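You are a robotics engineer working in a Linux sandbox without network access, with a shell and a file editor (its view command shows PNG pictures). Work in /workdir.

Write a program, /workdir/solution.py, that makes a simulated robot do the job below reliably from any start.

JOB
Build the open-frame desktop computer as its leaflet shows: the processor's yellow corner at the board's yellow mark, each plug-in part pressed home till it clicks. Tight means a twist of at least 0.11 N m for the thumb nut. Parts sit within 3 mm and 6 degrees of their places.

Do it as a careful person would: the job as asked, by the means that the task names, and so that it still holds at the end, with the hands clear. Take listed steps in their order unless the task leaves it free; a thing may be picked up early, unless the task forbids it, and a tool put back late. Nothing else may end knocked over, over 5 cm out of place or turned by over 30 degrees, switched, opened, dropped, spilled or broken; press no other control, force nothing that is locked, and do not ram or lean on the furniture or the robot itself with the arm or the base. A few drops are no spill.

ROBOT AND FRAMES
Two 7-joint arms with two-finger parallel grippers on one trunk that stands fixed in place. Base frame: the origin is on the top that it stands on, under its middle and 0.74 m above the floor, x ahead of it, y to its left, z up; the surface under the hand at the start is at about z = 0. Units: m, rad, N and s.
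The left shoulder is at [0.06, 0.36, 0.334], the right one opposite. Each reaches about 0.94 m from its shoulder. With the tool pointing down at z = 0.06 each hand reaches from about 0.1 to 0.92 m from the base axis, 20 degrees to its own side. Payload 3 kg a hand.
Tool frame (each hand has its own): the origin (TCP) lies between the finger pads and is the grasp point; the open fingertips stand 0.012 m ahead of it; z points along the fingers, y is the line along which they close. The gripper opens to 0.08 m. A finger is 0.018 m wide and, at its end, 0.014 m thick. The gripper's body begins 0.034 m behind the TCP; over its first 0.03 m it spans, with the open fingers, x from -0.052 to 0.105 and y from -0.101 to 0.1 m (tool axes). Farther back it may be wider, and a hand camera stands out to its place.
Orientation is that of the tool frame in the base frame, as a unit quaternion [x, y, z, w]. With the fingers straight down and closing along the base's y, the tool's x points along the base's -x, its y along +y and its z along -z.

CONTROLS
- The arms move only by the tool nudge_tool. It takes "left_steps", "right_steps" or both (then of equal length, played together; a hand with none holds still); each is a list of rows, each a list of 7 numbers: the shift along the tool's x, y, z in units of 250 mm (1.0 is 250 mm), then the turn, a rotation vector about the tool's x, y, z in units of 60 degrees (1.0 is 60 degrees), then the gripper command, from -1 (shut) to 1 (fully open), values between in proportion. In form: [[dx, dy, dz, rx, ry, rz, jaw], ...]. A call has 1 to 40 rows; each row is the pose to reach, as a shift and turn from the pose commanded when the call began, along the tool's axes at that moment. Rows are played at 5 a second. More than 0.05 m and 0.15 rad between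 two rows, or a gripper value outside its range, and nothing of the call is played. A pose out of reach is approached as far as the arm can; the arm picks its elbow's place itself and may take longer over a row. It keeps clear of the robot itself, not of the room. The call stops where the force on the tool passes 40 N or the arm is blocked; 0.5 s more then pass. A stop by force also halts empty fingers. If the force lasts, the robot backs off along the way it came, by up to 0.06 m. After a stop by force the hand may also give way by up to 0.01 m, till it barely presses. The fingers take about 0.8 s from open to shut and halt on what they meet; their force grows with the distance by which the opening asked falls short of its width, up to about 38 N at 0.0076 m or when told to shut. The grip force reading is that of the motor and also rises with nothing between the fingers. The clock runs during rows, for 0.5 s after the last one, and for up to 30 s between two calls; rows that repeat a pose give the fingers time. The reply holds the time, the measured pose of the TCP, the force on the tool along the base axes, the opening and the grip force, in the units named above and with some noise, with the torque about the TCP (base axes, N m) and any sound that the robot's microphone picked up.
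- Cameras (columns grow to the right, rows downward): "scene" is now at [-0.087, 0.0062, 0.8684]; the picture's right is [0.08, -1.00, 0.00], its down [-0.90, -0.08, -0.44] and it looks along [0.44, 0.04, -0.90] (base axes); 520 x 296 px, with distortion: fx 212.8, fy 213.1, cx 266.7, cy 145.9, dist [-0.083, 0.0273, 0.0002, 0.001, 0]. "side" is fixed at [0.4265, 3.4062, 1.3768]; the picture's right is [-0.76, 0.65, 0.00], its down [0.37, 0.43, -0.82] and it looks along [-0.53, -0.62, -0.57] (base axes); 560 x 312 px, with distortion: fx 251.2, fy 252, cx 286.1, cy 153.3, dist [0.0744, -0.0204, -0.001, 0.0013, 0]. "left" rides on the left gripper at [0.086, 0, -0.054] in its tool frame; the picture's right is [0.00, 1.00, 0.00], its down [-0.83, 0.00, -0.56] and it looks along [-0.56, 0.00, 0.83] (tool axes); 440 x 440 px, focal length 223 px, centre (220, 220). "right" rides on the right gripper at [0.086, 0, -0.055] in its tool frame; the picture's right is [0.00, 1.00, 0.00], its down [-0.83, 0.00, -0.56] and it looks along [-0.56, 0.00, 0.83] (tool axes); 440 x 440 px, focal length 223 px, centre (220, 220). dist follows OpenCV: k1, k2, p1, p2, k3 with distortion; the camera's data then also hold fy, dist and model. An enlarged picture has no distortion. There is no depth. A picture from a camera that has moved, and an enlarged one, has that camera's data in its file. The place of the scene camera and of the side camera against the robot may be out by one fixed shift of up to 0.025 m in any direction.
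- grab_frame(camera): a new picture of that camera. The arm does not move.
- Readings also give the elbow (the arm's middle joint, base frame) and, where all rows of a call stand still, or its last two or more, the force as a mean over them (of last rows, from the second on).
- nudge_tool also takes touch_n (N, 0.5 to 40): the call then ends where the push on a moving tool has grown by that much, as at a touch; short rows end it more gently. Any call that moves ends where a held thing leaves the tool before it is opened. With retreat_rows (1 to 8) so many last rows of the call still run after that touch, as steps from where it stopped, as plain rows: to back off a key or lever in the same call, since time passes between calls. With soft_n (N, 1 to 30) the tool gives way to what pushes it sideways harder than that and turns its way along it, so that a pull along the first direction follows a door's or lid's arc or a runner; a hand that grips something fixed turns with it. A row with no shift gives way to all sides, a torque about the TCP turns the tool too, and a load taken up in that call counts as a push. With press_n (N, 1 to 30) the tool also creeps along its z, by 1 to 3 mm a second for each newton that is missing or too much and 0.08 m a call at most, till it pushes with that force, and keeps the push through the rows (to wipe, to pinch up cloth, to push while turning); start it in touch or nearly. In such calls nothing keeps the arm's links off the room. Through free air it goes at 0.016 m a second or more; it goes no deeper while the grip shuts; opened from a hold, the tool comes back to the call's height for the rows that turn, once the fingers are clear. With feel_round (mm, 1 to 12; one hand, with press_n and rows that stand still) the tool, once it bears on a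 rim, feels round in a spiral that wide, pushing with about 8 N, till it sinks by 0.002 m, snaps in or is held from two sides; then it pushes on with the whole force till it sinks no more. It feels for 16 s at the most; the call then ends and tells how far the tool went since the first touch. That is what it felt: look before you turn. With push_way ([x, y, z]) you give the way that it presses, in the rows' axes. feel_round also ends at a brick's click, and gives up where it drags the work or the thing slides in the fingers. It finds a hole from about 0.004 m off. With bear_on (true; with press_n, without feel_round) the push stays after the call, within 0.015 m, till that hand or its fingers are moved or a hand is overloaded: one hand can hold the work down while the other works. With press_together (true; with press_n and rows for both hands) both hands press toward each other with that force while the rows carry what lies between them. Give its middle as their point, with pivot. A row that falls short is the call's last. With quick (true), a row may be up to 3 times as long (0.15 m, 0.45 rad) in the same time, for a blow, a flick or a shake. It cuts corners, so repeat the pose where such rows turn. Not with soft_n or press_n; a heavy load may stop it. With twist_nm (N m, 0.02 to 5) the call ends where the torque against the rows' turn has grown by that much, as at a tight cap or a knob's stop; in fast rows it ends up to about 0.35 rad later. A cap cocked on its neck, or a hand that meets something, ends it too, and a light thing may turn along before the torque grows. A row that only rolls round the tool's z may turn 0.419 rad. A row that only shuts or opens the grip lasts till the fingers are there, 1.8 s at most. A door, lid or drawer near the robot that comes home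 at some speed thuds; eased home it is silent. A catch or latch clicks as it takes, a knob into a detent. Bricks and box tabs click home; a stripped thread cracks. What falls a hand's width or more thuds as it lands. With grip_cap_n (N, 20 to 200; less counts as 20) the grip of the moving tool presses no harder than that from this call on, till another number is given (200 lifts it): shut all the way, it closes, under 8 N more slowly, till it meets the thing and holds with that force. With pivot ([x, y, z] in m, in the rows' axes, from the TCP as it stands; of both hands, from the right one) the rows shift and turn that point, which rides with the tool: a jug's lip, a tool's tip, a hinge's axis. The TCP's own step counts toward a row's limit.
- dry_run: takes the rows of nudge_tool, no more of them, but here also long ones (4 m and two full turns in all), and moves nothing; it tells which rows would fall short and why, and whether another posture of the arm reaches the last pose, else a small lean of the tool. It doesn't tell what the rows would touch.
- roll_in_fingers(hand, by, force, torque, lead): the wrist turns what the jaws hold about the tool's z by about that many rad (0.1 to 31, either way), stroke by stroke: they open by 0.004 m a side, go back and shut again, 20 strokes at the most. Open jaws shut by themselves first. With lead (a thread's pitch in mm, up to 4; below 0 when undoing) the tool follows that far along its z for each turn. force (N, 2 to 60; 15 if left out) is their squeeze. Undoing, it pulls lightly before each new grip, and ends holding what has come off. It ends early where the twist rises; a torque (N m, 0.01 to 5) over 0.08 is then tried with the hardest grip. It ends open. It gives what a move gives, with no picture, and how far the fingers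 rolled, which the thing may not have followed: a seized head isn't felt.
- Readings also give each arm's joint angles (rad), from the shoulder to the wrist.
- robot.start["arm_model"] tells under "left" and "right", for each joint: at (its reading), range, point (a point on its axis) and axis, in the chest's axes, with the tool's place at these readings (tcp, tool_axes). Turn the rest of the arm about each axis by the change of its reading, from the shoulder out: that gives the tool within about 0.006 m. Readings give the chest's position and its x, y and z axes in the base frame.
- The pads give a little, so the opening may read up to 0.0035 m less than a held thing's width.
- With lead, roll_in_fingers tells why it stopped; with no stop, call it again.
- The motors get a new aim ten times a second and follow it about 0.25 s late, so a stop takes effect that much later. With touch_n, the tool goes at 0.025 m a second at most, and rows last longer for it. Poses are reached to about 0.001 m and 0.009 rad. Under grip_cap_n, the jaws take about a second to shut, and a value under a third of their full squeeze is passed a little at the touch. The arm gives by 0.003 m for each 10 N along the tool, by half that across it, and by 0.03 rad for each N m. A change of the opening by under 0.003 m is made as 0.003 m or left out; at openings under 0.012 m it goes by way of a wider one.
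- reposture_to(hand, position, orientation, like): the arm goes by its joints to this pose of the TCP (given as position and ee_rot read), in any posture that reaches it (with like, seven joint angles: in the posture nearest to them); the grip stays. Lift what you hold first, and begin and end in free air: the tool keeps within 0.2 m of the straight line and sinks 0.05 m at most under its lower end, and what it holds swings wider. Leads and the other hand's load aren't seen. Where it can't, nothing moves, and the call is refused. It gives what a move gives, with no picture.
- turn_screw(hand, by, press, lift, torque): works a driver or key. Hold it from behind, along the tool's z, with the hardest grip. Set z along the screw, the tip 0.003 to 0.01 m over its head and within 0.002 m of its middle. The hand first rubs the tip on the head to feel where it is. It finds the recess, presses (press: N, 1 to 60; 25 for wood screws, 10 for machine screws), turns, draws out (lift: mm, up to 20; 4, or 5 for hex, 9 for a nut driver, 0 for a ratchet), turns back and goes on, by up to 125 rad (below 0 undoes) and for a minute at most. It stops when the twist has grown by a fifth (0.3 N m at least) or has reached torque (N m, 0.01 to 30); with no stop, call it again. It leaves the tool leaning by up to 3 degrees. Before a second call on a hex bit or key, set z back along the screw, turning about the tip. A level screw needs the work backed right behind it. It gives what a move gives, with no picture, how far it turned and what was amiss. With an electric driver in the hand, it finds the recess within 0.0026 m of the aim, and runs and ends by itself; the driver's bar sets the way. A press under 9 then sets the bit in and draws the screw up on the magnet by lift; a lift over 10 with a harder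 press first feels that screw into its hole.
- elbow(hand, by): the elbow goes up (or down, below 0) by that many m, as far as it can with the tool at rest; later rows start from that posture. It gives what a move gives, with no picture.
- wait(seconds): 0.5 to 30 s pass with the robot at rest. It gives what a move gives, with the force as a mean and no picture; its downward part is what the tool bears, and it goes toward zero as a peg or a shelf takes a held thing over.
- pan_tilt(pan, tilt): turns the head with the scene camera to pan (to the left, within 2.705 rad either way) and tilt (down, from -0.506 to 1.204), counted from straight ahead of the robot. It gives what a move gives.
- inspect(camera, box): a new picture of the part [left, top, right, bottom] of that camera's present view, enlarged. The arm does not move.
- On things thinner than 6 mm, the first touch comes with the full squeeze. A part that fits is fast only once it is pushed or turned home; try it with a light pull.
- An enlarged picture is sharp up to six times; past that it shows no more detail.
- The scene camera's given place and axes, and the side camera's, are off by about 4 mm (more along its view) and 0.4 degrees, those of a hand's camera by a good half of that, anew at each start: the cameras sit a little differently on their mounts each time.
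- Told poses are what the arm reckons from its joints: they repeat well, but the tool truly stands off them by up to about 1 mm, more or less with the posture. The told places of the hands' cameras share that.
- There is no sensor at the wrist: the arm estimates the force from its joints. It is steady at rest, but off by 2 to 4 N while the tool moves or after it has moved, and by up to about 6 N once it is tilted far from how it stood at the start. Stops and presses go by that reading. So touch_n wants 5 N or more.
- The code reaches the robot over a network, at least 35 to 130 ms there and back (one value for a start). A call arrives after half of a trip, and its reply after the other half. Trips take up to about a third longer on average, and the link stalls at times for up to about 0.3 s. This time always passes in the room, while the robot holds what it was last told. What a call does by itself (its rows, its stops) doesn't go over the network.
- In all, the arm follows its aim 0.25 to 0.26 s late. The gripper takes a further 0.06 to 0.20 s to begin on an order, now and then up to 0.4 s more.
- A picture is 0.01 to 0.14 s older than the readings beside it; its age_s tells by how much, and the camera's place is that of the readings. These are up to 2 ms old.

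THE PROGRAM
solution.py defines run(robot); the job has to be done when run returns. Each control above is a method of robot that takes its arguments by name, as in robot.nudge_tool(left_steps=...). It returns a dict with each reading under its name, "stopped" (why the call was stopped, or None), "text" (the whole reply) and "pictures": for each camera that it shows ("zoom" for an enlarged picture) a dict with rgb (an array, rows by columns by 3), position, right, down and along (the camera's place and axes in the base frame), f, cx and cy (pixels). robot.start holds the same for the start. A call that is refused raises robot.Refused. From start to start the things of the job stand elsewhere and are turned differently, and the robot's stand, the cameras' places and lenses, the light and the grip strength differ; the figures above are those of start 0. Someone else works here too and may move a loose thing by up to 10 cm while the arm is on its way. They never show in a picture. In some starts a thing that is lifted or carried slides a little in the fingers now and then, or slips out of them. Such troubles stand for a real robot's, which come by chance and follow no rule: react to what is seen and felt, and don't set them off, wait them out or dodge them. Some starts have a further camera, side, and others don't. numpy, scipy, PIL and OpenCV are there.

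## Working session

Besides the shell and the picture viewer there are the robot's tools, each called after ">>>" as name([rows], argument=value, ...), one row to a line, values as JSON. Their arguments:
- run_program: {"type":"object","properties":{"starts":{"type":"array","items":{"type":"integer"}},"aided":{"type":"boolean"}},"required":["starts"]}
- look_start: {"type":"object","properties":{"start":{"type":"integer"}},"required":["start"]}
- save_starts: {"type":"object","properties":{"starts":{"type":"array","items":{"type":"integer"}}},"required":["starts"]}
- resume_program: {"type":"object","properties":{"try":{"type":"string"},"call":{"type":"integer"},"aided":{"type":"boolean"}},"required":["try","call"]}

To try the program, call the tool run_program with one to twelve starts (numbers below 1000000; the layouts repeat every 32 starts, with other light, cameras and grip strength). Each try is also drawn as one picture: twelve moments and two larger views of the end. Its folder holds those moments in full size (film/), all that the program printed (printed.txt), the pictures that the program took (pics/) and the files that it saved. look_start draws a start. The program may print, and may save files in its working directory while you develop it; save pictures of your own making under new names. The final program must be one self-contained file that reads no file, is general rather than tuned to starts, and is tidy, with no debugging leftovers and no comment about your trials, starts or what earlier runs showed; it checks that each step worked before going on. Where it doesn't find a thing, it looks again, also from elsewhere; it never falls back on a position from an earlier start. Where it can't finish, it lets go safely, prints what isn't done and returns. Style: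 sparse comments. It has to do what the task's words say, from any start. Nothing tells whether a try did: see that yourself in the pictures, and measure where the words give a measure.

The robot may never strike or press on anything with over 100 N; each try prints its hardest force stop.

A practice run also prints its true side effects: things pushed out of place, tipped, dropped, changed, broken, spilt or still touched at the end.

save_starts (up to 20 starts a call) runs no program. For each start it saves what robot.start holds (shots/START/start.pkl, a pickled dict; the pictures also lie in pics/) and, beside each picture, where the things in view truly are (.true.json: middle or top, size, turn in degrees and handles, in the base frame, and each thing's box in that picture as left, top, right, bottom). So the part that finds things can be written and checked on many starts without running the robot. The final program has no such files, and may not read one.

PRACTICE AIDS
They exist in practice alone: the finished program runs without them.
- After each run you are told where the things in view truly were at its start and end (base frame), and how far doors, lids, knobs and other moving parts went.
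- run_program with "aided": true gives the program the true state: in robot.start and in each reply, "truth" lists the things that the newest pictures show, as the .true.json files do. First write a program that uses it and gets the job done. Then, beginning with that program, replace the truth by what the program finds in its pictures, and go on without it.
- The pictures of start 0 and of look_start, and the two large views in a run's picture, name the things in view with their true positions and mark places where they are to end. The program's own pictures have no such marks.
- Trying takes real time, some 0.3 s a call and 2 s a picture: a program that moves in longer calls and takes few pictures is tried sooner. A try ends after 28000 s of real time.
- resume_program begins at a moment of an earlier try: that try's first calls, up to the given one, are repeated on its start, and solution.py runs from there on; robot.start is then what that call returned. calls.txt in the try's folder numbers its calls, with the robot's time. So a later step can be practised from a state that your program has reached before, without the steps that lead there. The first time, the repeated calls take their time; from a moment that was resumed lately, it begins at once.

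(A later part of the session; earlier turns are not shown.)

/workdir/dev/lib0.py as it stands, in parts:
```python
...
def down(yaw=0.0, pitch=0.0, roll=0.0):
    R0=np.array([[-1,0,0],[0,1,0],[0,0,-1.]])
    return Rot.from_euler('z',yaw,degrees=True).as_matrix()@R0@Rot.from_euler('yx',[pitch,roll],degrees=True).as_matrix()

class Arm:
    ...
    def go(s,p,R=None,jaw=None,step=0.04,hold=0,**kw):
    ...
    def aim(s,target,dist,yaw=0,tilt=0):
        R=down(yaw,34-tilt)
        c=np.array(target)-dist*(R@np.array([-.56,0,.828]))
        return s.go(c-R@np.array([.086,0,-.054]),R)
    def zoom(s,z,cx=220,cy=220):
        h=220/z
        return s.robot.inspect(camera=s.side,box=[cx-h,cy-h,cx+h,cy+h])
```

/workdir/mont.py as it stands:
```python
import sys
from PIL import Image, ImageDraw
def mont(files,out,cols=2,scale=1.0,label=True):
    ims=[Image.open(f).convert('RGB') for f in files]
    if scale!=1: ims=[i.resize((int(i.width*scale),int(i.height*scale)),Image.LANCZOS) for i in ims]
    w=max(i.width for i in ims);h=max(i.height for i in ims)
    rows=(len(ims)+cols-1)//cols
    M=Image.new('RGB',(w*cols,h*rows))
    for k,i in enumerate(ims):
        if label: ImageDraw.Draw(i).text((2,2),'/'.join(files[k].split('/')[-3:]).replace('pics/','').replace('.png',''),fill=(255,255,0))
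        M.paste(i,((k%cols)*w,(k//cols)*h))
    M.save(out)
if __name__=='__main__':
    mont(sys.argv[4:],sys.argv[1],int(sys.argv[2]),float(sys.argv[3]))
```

View /workdir/v/a.png

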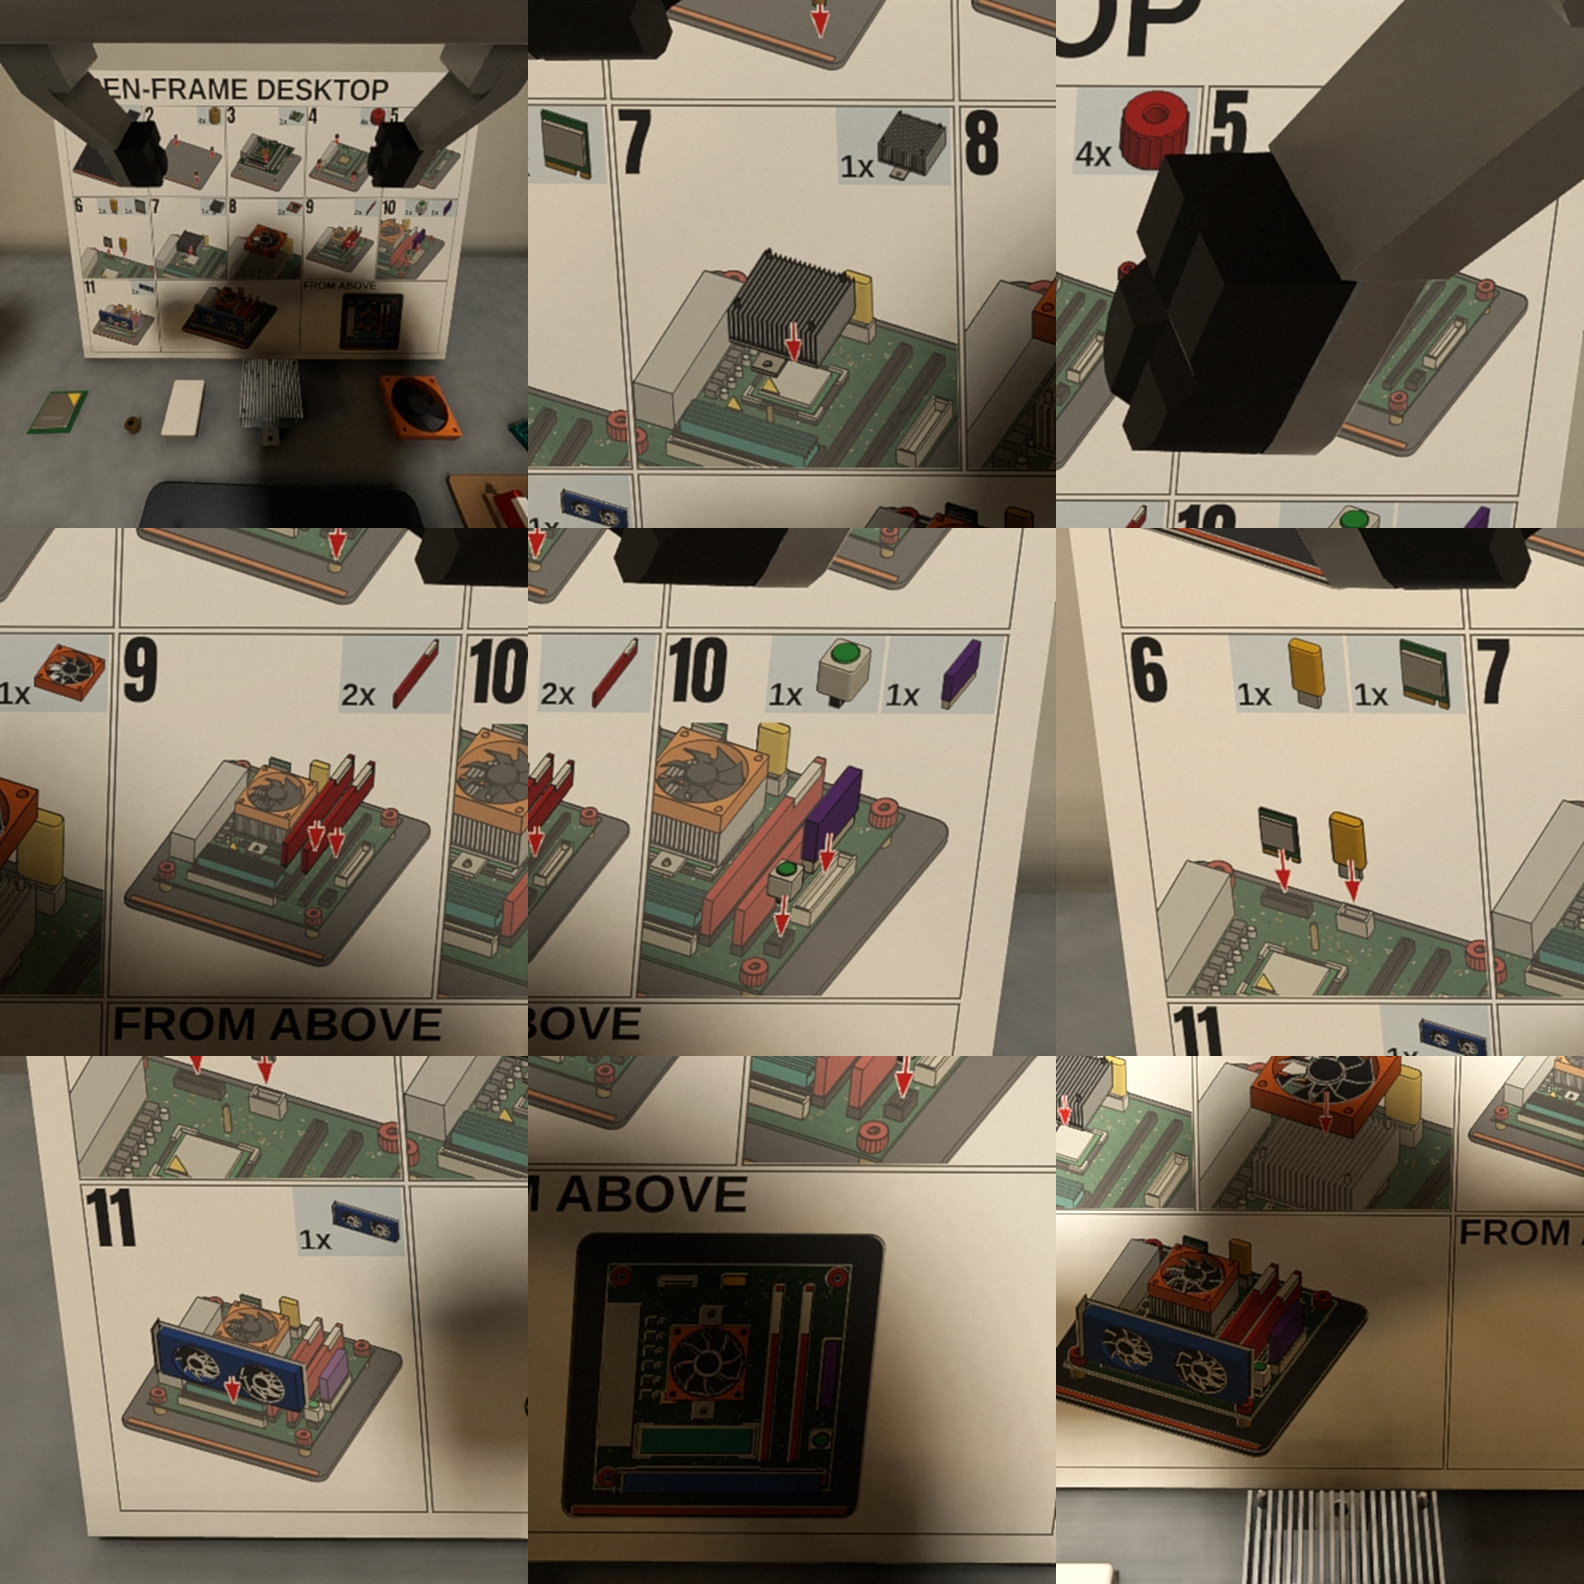

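```bash
cd /workdir
cat > dev/e1.py <<'E'
def run(robot):
    L=Arm(robot,'left'); R=Arm(robot,'right')
    def views(A,P,d,z,vs,tag):
        for yaw,tilt in vs:
            A.aim(P,d,yaw,tilt)
            r=A.zoom(z); print('VIEW',tag,yaw,tilt,A.p.tolist(),r.get(A.side+'_ee_rot'))
    R.go([.45,-.35,.3],down())
    V=[(0,0),(45,0),(80,20),(120,34),(60,34),(0,20),(0,-15),(-45,0),(-80,20),(-110,34),(-60,20)]
    views(L,[.346,.33,.025],.28,2.3,V,'board')
    V=[(0,0),(0,34),(-60,34),(-120,34),(-60,0),(30,34),(70,34)]
    views(L,[.363,.08,.02],.3,2.0,V,'frame')
    V=[(0,0),(0,40),(-45,34),(0,20),(45,34)]
    L.go([.45,.2,.25],down())
    views(L,[.53,.299,.003],.2,6,V,'cpu')
    views(L,[.515,.217,.007],.2,6,V[:3],'spacer')
    L.go([.40,.2,.25],down())
    views(L,[.331,.22,.005],.2,6,V[:3],'nut')
    L.go([.40,.5,.3],down())
    R.go([.42,-.1,.25],down())
    V=[(0,0),(0,40),(-45,40),(0,20),(45,40)]
    views(R,[.541,.085,.02],.22,4,V,'sink')
    views(R,[.534,-.063,.007],.2,4.5,V,'fan')
    views(R,[.516,-.189,.007],.2,4,V+[(90,34)],'drive')
    V=[(0,0),(60,0),(90,40),(120,50),(45,34),(0,20),(-45,20),(-90,40)]
    views(R,[.365,-.18,.02],.3,1.8,V,'rack')
    views(R,[.396,-.12,.025],.22,2.8,[(0,0),(90,45),(0,20),(-80,45)],'mem')
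    views(R,[.42,-.24,.025],.2,3.5,[(0,0),(0,30),(60,40),(110,45),(0,20),(-80,45)],'small')
    R.go([.36,-.2,.25],down())
    views(R,[.282,-.291,.016],.2,6,[(0,0),(-45,0),(-80,34),(-120,40)],'button')
    R.go([.36,-.15,.25],down())
    views(R,[.158,-.147,.01],.24,2.6,[(45,0),(90,0),(0,0),(0,34),(-60,34),(-110,40)],'gpu')
E
cat dev/lib0.py dev/e1.py > solution.py; sed -i 's/        print(s.side,.go.*/        if r["stopped"] or np.linalg.norm(s.p-p)>.003: print("SHORT",p,s.p,r["stopped"])/' solution.py
```

```text
(no output)
```

>>> run_program(starts=[0])

```text
start 0: the program ran to its end; ended at 168 s after 153 calls; force stops 0; side effects: pressed on left wall with the arm or base; picture: runs/005_start0/film.png
truly, at the start (base frame, m): open computer frame middle [0.363, 0.08, 0.019], turned -91.0 degrees; main board middle [0.346, 0.33, 0.036], turned -92.0 degrees; brass spacer middle [0.515, 0.217, 0.007], turned 65.0 degrees; brass spacer middle [0.544, 0.466, 0.007], turned 140.0 degrees; processor middle [0.53, 0.299, 0.002], turned 92.0 degrees; thumb nut middle [0.395, 0.43, 0.005], turned 117.0 degrees; thumb nut middle [0.587, 0.47, 0.005], turned 130.0 degrees; memory module middle [0.396, -0.092, 0.026], turned -90.0 degrees; memory module middle [0.396, -0.13, 0.026], turned -90.0 degrees; graphics card middle [0.158, -0.147, 0.01], turned 89.0 degrees; power module middle [0.421, -0.175, 0.029], turned -90.0 degrees; power button module middle [0.282, -0.291, 0.016], turned -79.0 degrees; drive module middle [0.516, -0.189, 0.007], turned -74.0 degrees; heat sink middle [0.541, 0.085, 0.02], turned -90.0 degrees; cooling fan middle [0.534, -0.063, 0.007], turned -91.0 degrees; computer leaflet middle [0.683, 0.09, 0.133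], turned -90.0 degrees
truly, at the end (base frame, m): open computer frame middle [0.363, 0.08, 0.019], turned -91.0 degrees; main board middle [0.346, 0.33, 0.036], turned -92.0 degrees; brass spacer middle [0.515, 0.217, 0.007], turned 65.0 degrees; brass spacer middle [0.544, 0.466, 0.007], turned 140.0 degrees; processor middle [0.53, 0.299, 0.002], turned 92.0 degrees; thumb nut middle [0.395, 0.43, 0.005], turned 117.0 degrees; thumb nut middle [0.587, 0.47, 0.005], turned 130.0 degrees; memory module middle [0.396, -0.092, 0.026], turned -90.0 degrees; memory module middle [0.396, -0.13, 0.026], turned -90.0 degrees; graphics card middle [0.158, -0.147, 0.01], turned 89.0 degrees; wireless card middle [0.434, -0.265, 0.025], turned -90.0 degrees; boot stick middle [0.386, -0.265, 0.03], turned -90.0 degrees; power module middle [0.421, -0.175, 0.029], turned -90.0 degrees; power button module middle [0.282, -0.291, 0.016], turned -79.0 degrees; drive module middle [0.516, -0.189, 0.007], turned -74.0 degrees; heat sink middle [0.541, 0.085, 0.02], turned -90.0 degrees
T [ 0.32285095 -0.291       0.12305961] [ 0.3751 -0.2099  0.187 ] stopped in row 3 (right hand): the arm was blocked (forearm on something outside); the commanded pose is now the measured one
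VIEW button 0 0 [0.3751, -0.2099, 0.187] None
SHORT [ 0.31088598 -0.31988598  0.12305961] [ 0.366  -0.2271  0.1741] stopped in row 3 (right hand): the arm was blocked (forearm on something outside); the commanded pose is now the measured one
VIEW button -45 0 [0.366, -0.2271, 0.1741] None
SHORT [ 0.27748515 -0.265395    0.1276    ] [ 0.3556 -0.2323  0.1676] stopped in row 3 (right hand): the arm was blocked (forearm on something outside); the commanded pose is now the measured one
VIEW button -80 34 [0.3556, -0.2323, 0.1676] None
SHORT [ 0.30076147 -0.25850418  0.1242709 ] [ 0.3537 -0.2331  0.1652] stopped in row 2 (right hand): the arm was blocked (forearm on something outside); the commanded pose is now the measured one
VIEW button -120 40 [0.3537, -0.2331, 0.1652] None
SHORT [0.36, -0.15, 0.25] [ 0.3535 -0.2317  0.1664] stopped in row 2 (right hand): the arm was blocked (forearm on something outside); the commanded pose is now the measured one
SHORT [ 0.18685065 -0.11814935  0.15704325] [ 0.3339 -0.2187  0.1656] stopped in row 3 (right hand): the arm was blocked; the commanded pose is now the measured one
VIEW gpu 45 0 [0.3339, -0.2187, 0.1656] None
SHORT [ 0.158      -0.10619902  0.15704325] [ 0.331  -0.2168  0.1652] stopped in row 2 (right hand): the arm was blocked; the commanded pose is now the measured one
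VIEW gpu 90 0 [0.331, -0.2168, 0.1652] None
SHORT [ 0.19880098 -0.147       0.15704325] [ 0.3289 -0.2169  0.1645] stopped in row 2 (right hand): the arm was blocked (forearm on something outside); the commanded pose is now the measured one
VIEW gpu 0 0 [0.3289, -0.2169, 0.1645] None
SHORT [ 0.1096  -0.147    0.15472] [ 0.3099 -0.2126  0.1608] stopped in row 2 (right hand): the arm was blocked (forearm on something outside); the commanded pose is now the measured one
VIEW gpu 0 34 [0.3099, -0.2126, 0.1608] None
SHORT [ 0.1338     -0.10508437  0.15472   ] [ 0.2861 -0.1981  0.1596] stopped in row 2 (right hand): the arm was blocked (forearm on something outside); the commanded pose is now the measured one
VIEW gpu -60 34 [0.2861, -0.1981, 0.1596] None
SHORT [ 0.17963695 -0.08755296  0.14886803] [ 0.2823 -0.1961  0.1589] stopped in row 2 (right hand): the arm was blocked; the commanded pose is now the measured one
VIEW gpu -110 40 [0.2823, -0.1961, 0.1589] None
```

```bash
cd /workdir; cut -c1-170 runs/005_start0/printed.txt | grep -n -B1 -A1 SHORT | head -50; grep -c . runs/005_start0/calls.txt
```

```text
27-VIEW nut 0 0 [0.3721, 0.2202, 0.1121] None
28:SHORT [0.29347705 0.22       0.1132709 ] [0.2965 0.2201 0.1131] None
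29-VIEW nut 0 40 [0.2965, 0.2201, 0.1131] None
30-VIEW nut -45 34 [0.313, 0.2381, 0.1164] None
31:SHORT [0.4, 0.5, 0.3] [0.3973 0.5005 0.3013] None
32-VIEW sink 0 0 [0.5816, 0.0855, 0.1479] None
--
61-VIEW small 0 30 [0.4024, -0.2396, 0.138] None
62:SHORT [ 0.40123853 -0.27249582  0.1332709 ] [ 0.4013 -0.2575  0.1353] stopped in row 7 (right hand): the arm was blocked (forearm on something outside); the commanded pos
63-VIEW small 60 40 [0.4013, -0.2575, 0.1353] None
64:SHORT [ 0.43601222 -0.2839932   0.12958856] [ 0.4086 -0.264   0.1336] stopped in row 4 (right hand): the arm was blocked (forearm on something outside); the commanded pos
65-VIEW small 110 45 [0.4086, -0.264, 0.1336] None
66-VIEW small 0 20 [0.4218, -0.2395, 0.1398] None
67:SHORT [ 0.41187038 -0.19389466  0.12958856] [ 0.4141 -0.1971  0.1299] None
68-VIEW small -80 45 [0.4141, -0.1971, 0.1299] None
69:SHORT [0.36, -0.2, 0.25] [ 0.3827 -0.1985  0.1971] stopped in row 8 (right hand): the arm was blocked (forearm on something outside); the commanded pose is now the measur
70:SHORT [ 0.32285095 -0.291       0.12305961] [ 0.3751 -0.2099  0.187 ] stopped in row 3 (right hand): the arm was blocked (forearm on something outside); the commanded pos
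71-VIEW button 0 0 [0.3751, -0.2099, 0.187] None
72:SHORT [ 0.31088598 -0.31988598  0.12305961] [ 0.366  -0.2271  0.1741] stopped in row 3 (right hand): the arm was blocked (forearm on something outside); the commanded pos
73-VIEW button -45 0 [0.366, -0.2271, 0.1741] None
74:SHORT [ 0.27748515 -0.265395    0.1276    ] [ 0.3556 -0.2323  0.1676] stopped in row 3 (right hand): the arm was blocked (forearm on something outside); the commanded pos
75-VIEW button -80 34 [0.3556, -0.2323, 0.1676] None
76:SHORT [ 0.30076147 -0.25850418  0.1242709 ] [ 0.3537 -0.2331  0.1652] stopped in row 2 (right hand): the arm was blocked (forearm on something outside); the commanded pos
77-VIEW button -120 40 [0.3537, -0.2331, 0.1652] None
78:SHORT [0.36, -0.15, 0.25] [ 0.3535 -0.2317  0.1664] stopped in row 2 (right hand): the arm was blocked (forearm on something outside); the commanded pose is now the measu
79:SHORT [ 0.18685065 -0.11814935  0.15704325] [ 0.3339 -0.2187  0.1656] stopped in row 3 (right hand): the arm was blocked; the commanded pose is now the measured one
80-VIEW gpu 45 0 [0.3339, -0.2187, 0.1656] None
81:SHORT [ 0.158      -0.10619902  0.15704325] [ 0.331  -0.2168  0.1652] stopped in row 2 (right hand): the arm was blocked; the commanded pose is now the measured one
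82-VIEW gpu 90 0 [0.331, -0.2168, 0.1652] None
83:SHORT [ 0.19880098 -0.147       0.15704325] [ 0.3289 -0.2169  0.1645] stopped in row 2 (right hand): the arm was blocked (forearm on something outside); the commanded pos
84-VIEW gpu 0 0 [0.3289, -0.2169, 0.1645] None
85:SHORT [ 0.1096  -0.147    0.15472] [ 0.3099 -0.2126  0.1608] stopped in row 2 (right hand): the arm was blocked (forearm on something outside); the commanded pose is now 
86-VIEW gpu 0 34 [0.3099, -0.2126, 0.1608] None
87:SHORT [ 0.1338     -0.10508437  0.15472   ] [ 0.2861 -0.1981  0.1596] stopped in row 2 (right hand): the arm was blocked (forearm on something outside); the commanded pos
88-VIEW gpu -60 34 [0.2861, -0.1981, 0.1596] None
89:SHORT [ 0.17963695 -0.08755296  0.14886803] [ 0.2823 -0.1961  0.1589] stopped in row 2 (right hand): the arm was blocked; the commanded pose is now the measured one
90-VIEW gpu -110 40 [0.2823, -0.1961, 0.1589] None
153
```

View /workdir/runs/005_start0/film.png

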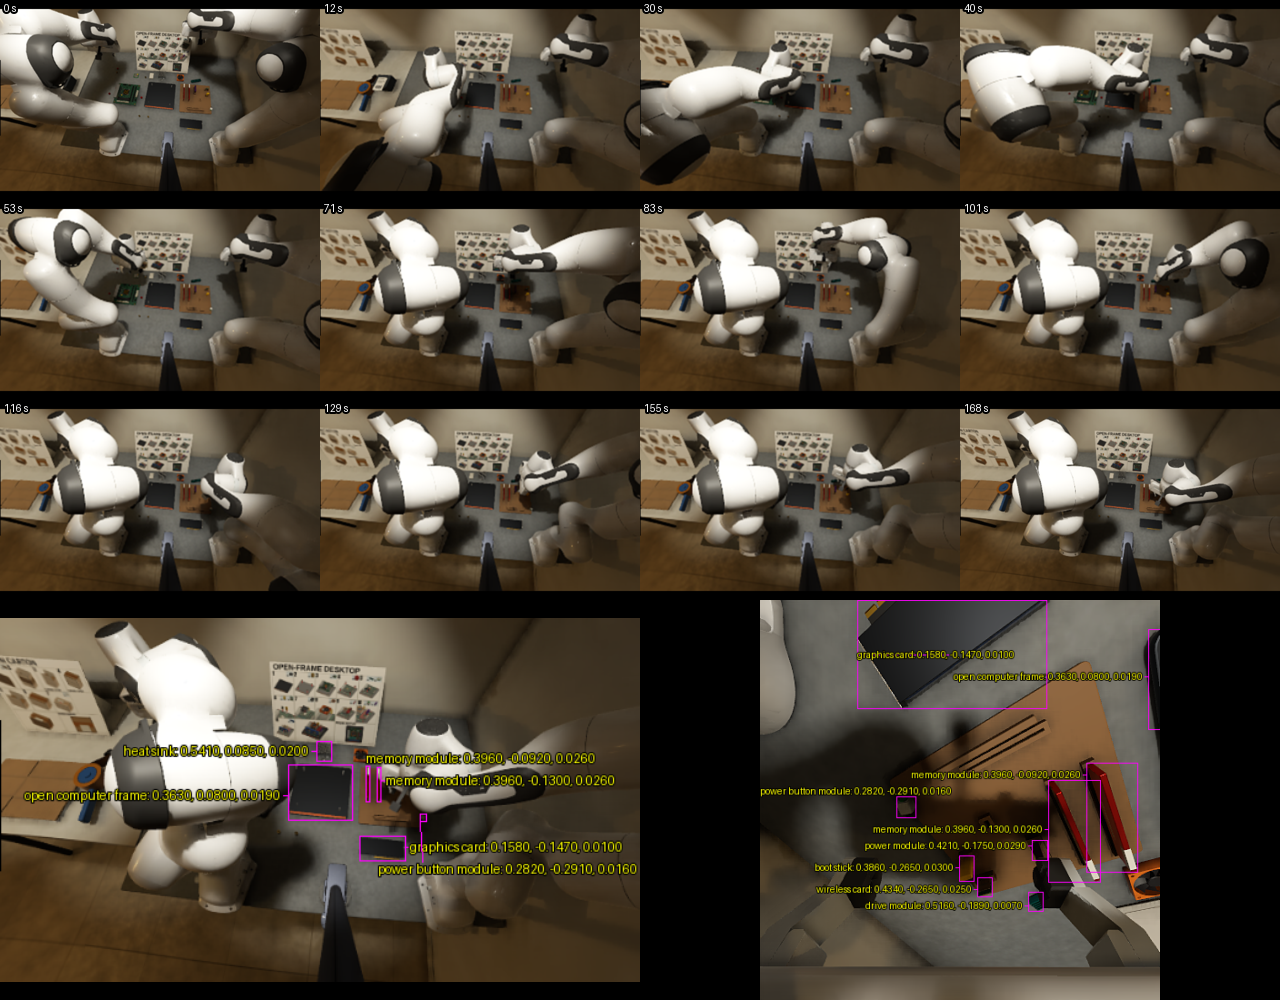

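```bash
cd /workdir; cat > dev/off.py <<'E'
import json,glob,os,sys,numpy as np,cv2
from scipy.spatial.transform import Rotation as Rot
def load(f):
    j=json.load(open(f[:-4]+'.json')); j['rgb']=cv2.imread(f)[:,:,::-1].copy(); j['file']=f
    for k in('position','right','down','along'): j[k]=np.array(j[k])
    return j
def camRT(c):
    M=np.c_[c['right'],c['down'],c['along']]; U,_,V=np.linalg.svd(M); return U@V,c['position']
def session(d):
    f=sorted(glob.glob(d+'/pics/*_zoom.png')); tags=[l.split()[1:4] for l in open(d+'/printed.txt') if l.startswith('VIEW')]
    S={}
    for a,t in zip(f,tags): 
        c=load(a); c['tag']=t; S.setdefault(t[0],[]).append(c)
    return S
def sheet(ims,out,cols,scale=1):
    ims=[cv2.resize(i,None,fx=scale,fy=scale,interpolation=cv2.INTER_CUBIC if scale>1 else cv2.INTER_AREA) if scale!=1 else i for i in ims]
    h=max(i.shape[0] for i in ims);w=max(i.shape[1] for i in ims);r=(len(ims)+cols-1)//cols
    M=np.zeros((r*h,cols*w,3),np.uint8)
    for k,i in enumerate(ims): M[k//cols*h:k//cols*h+i.shape[0],k%cols*w:k%cols*w+i.shape[1]]=i if i.ndim==3 else i[...,None]
    cv2.imwrite(out,M[:,:,::-1])
def gam(im,g=.6):
    x=im/255.; x=x/max(np.percentile(x,99.5),.2); return (np.clip(x,0,1)**g*255).astype(np.uint8)
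E
python3 - <<'E'
import sys; sys.path.insert(0,'dev')
from off import *
S=session('runs/005_start0')
print({k:len(v) for k,v in S.items()})
print({k:v for k,v in S['board'][0].items() if k!='rgb'})
sheet([gam(c['rgb']) for c in S['frame'][:2]+S['frame'][4:5]+S['cpu'][:2]+S['cpu'][4:]+S['spacer'][:2]+S['nut'][:1]+S['sink'][:1]+S['sink'][2:4]],'v/a.png',4,.9)
sheet([gam(c['rgb']) for c in S['fan'][:3]+S['drive'][:3]+S['drive'][4:]+S['rack'][:1]+S['mem'][:2]+S['mem'][3:]+S['small'][:4]],'v/b.png',4,.9)
E
```

```text
{'board': 11, 'frame': 7, 'cpu': 5, 'spacer': 3, 'nut': 3, 'sink': 5, 'fan': 5, 'drive': 6, 'rack': 8, 'mem': 4, 'small': 6, 'button': 4, 'gpu': 6}
{'position': array([0.3455, 0.33  , 0.3052]), 'right': array([-0.0033,  1.    ,  0.0015]), 'down': array([1.    , 0.0033, 0.0057]), 'along': array([ 0.0057,  0.0015, -1.    ]), 'f': 512.5, 'cx': 220.0, 'cy': 220.0, 'age_s': 0.022, 'file': 'runs/005_start0/pics/003_zoom.png', 'tag': ['board', '0', '0']}
```

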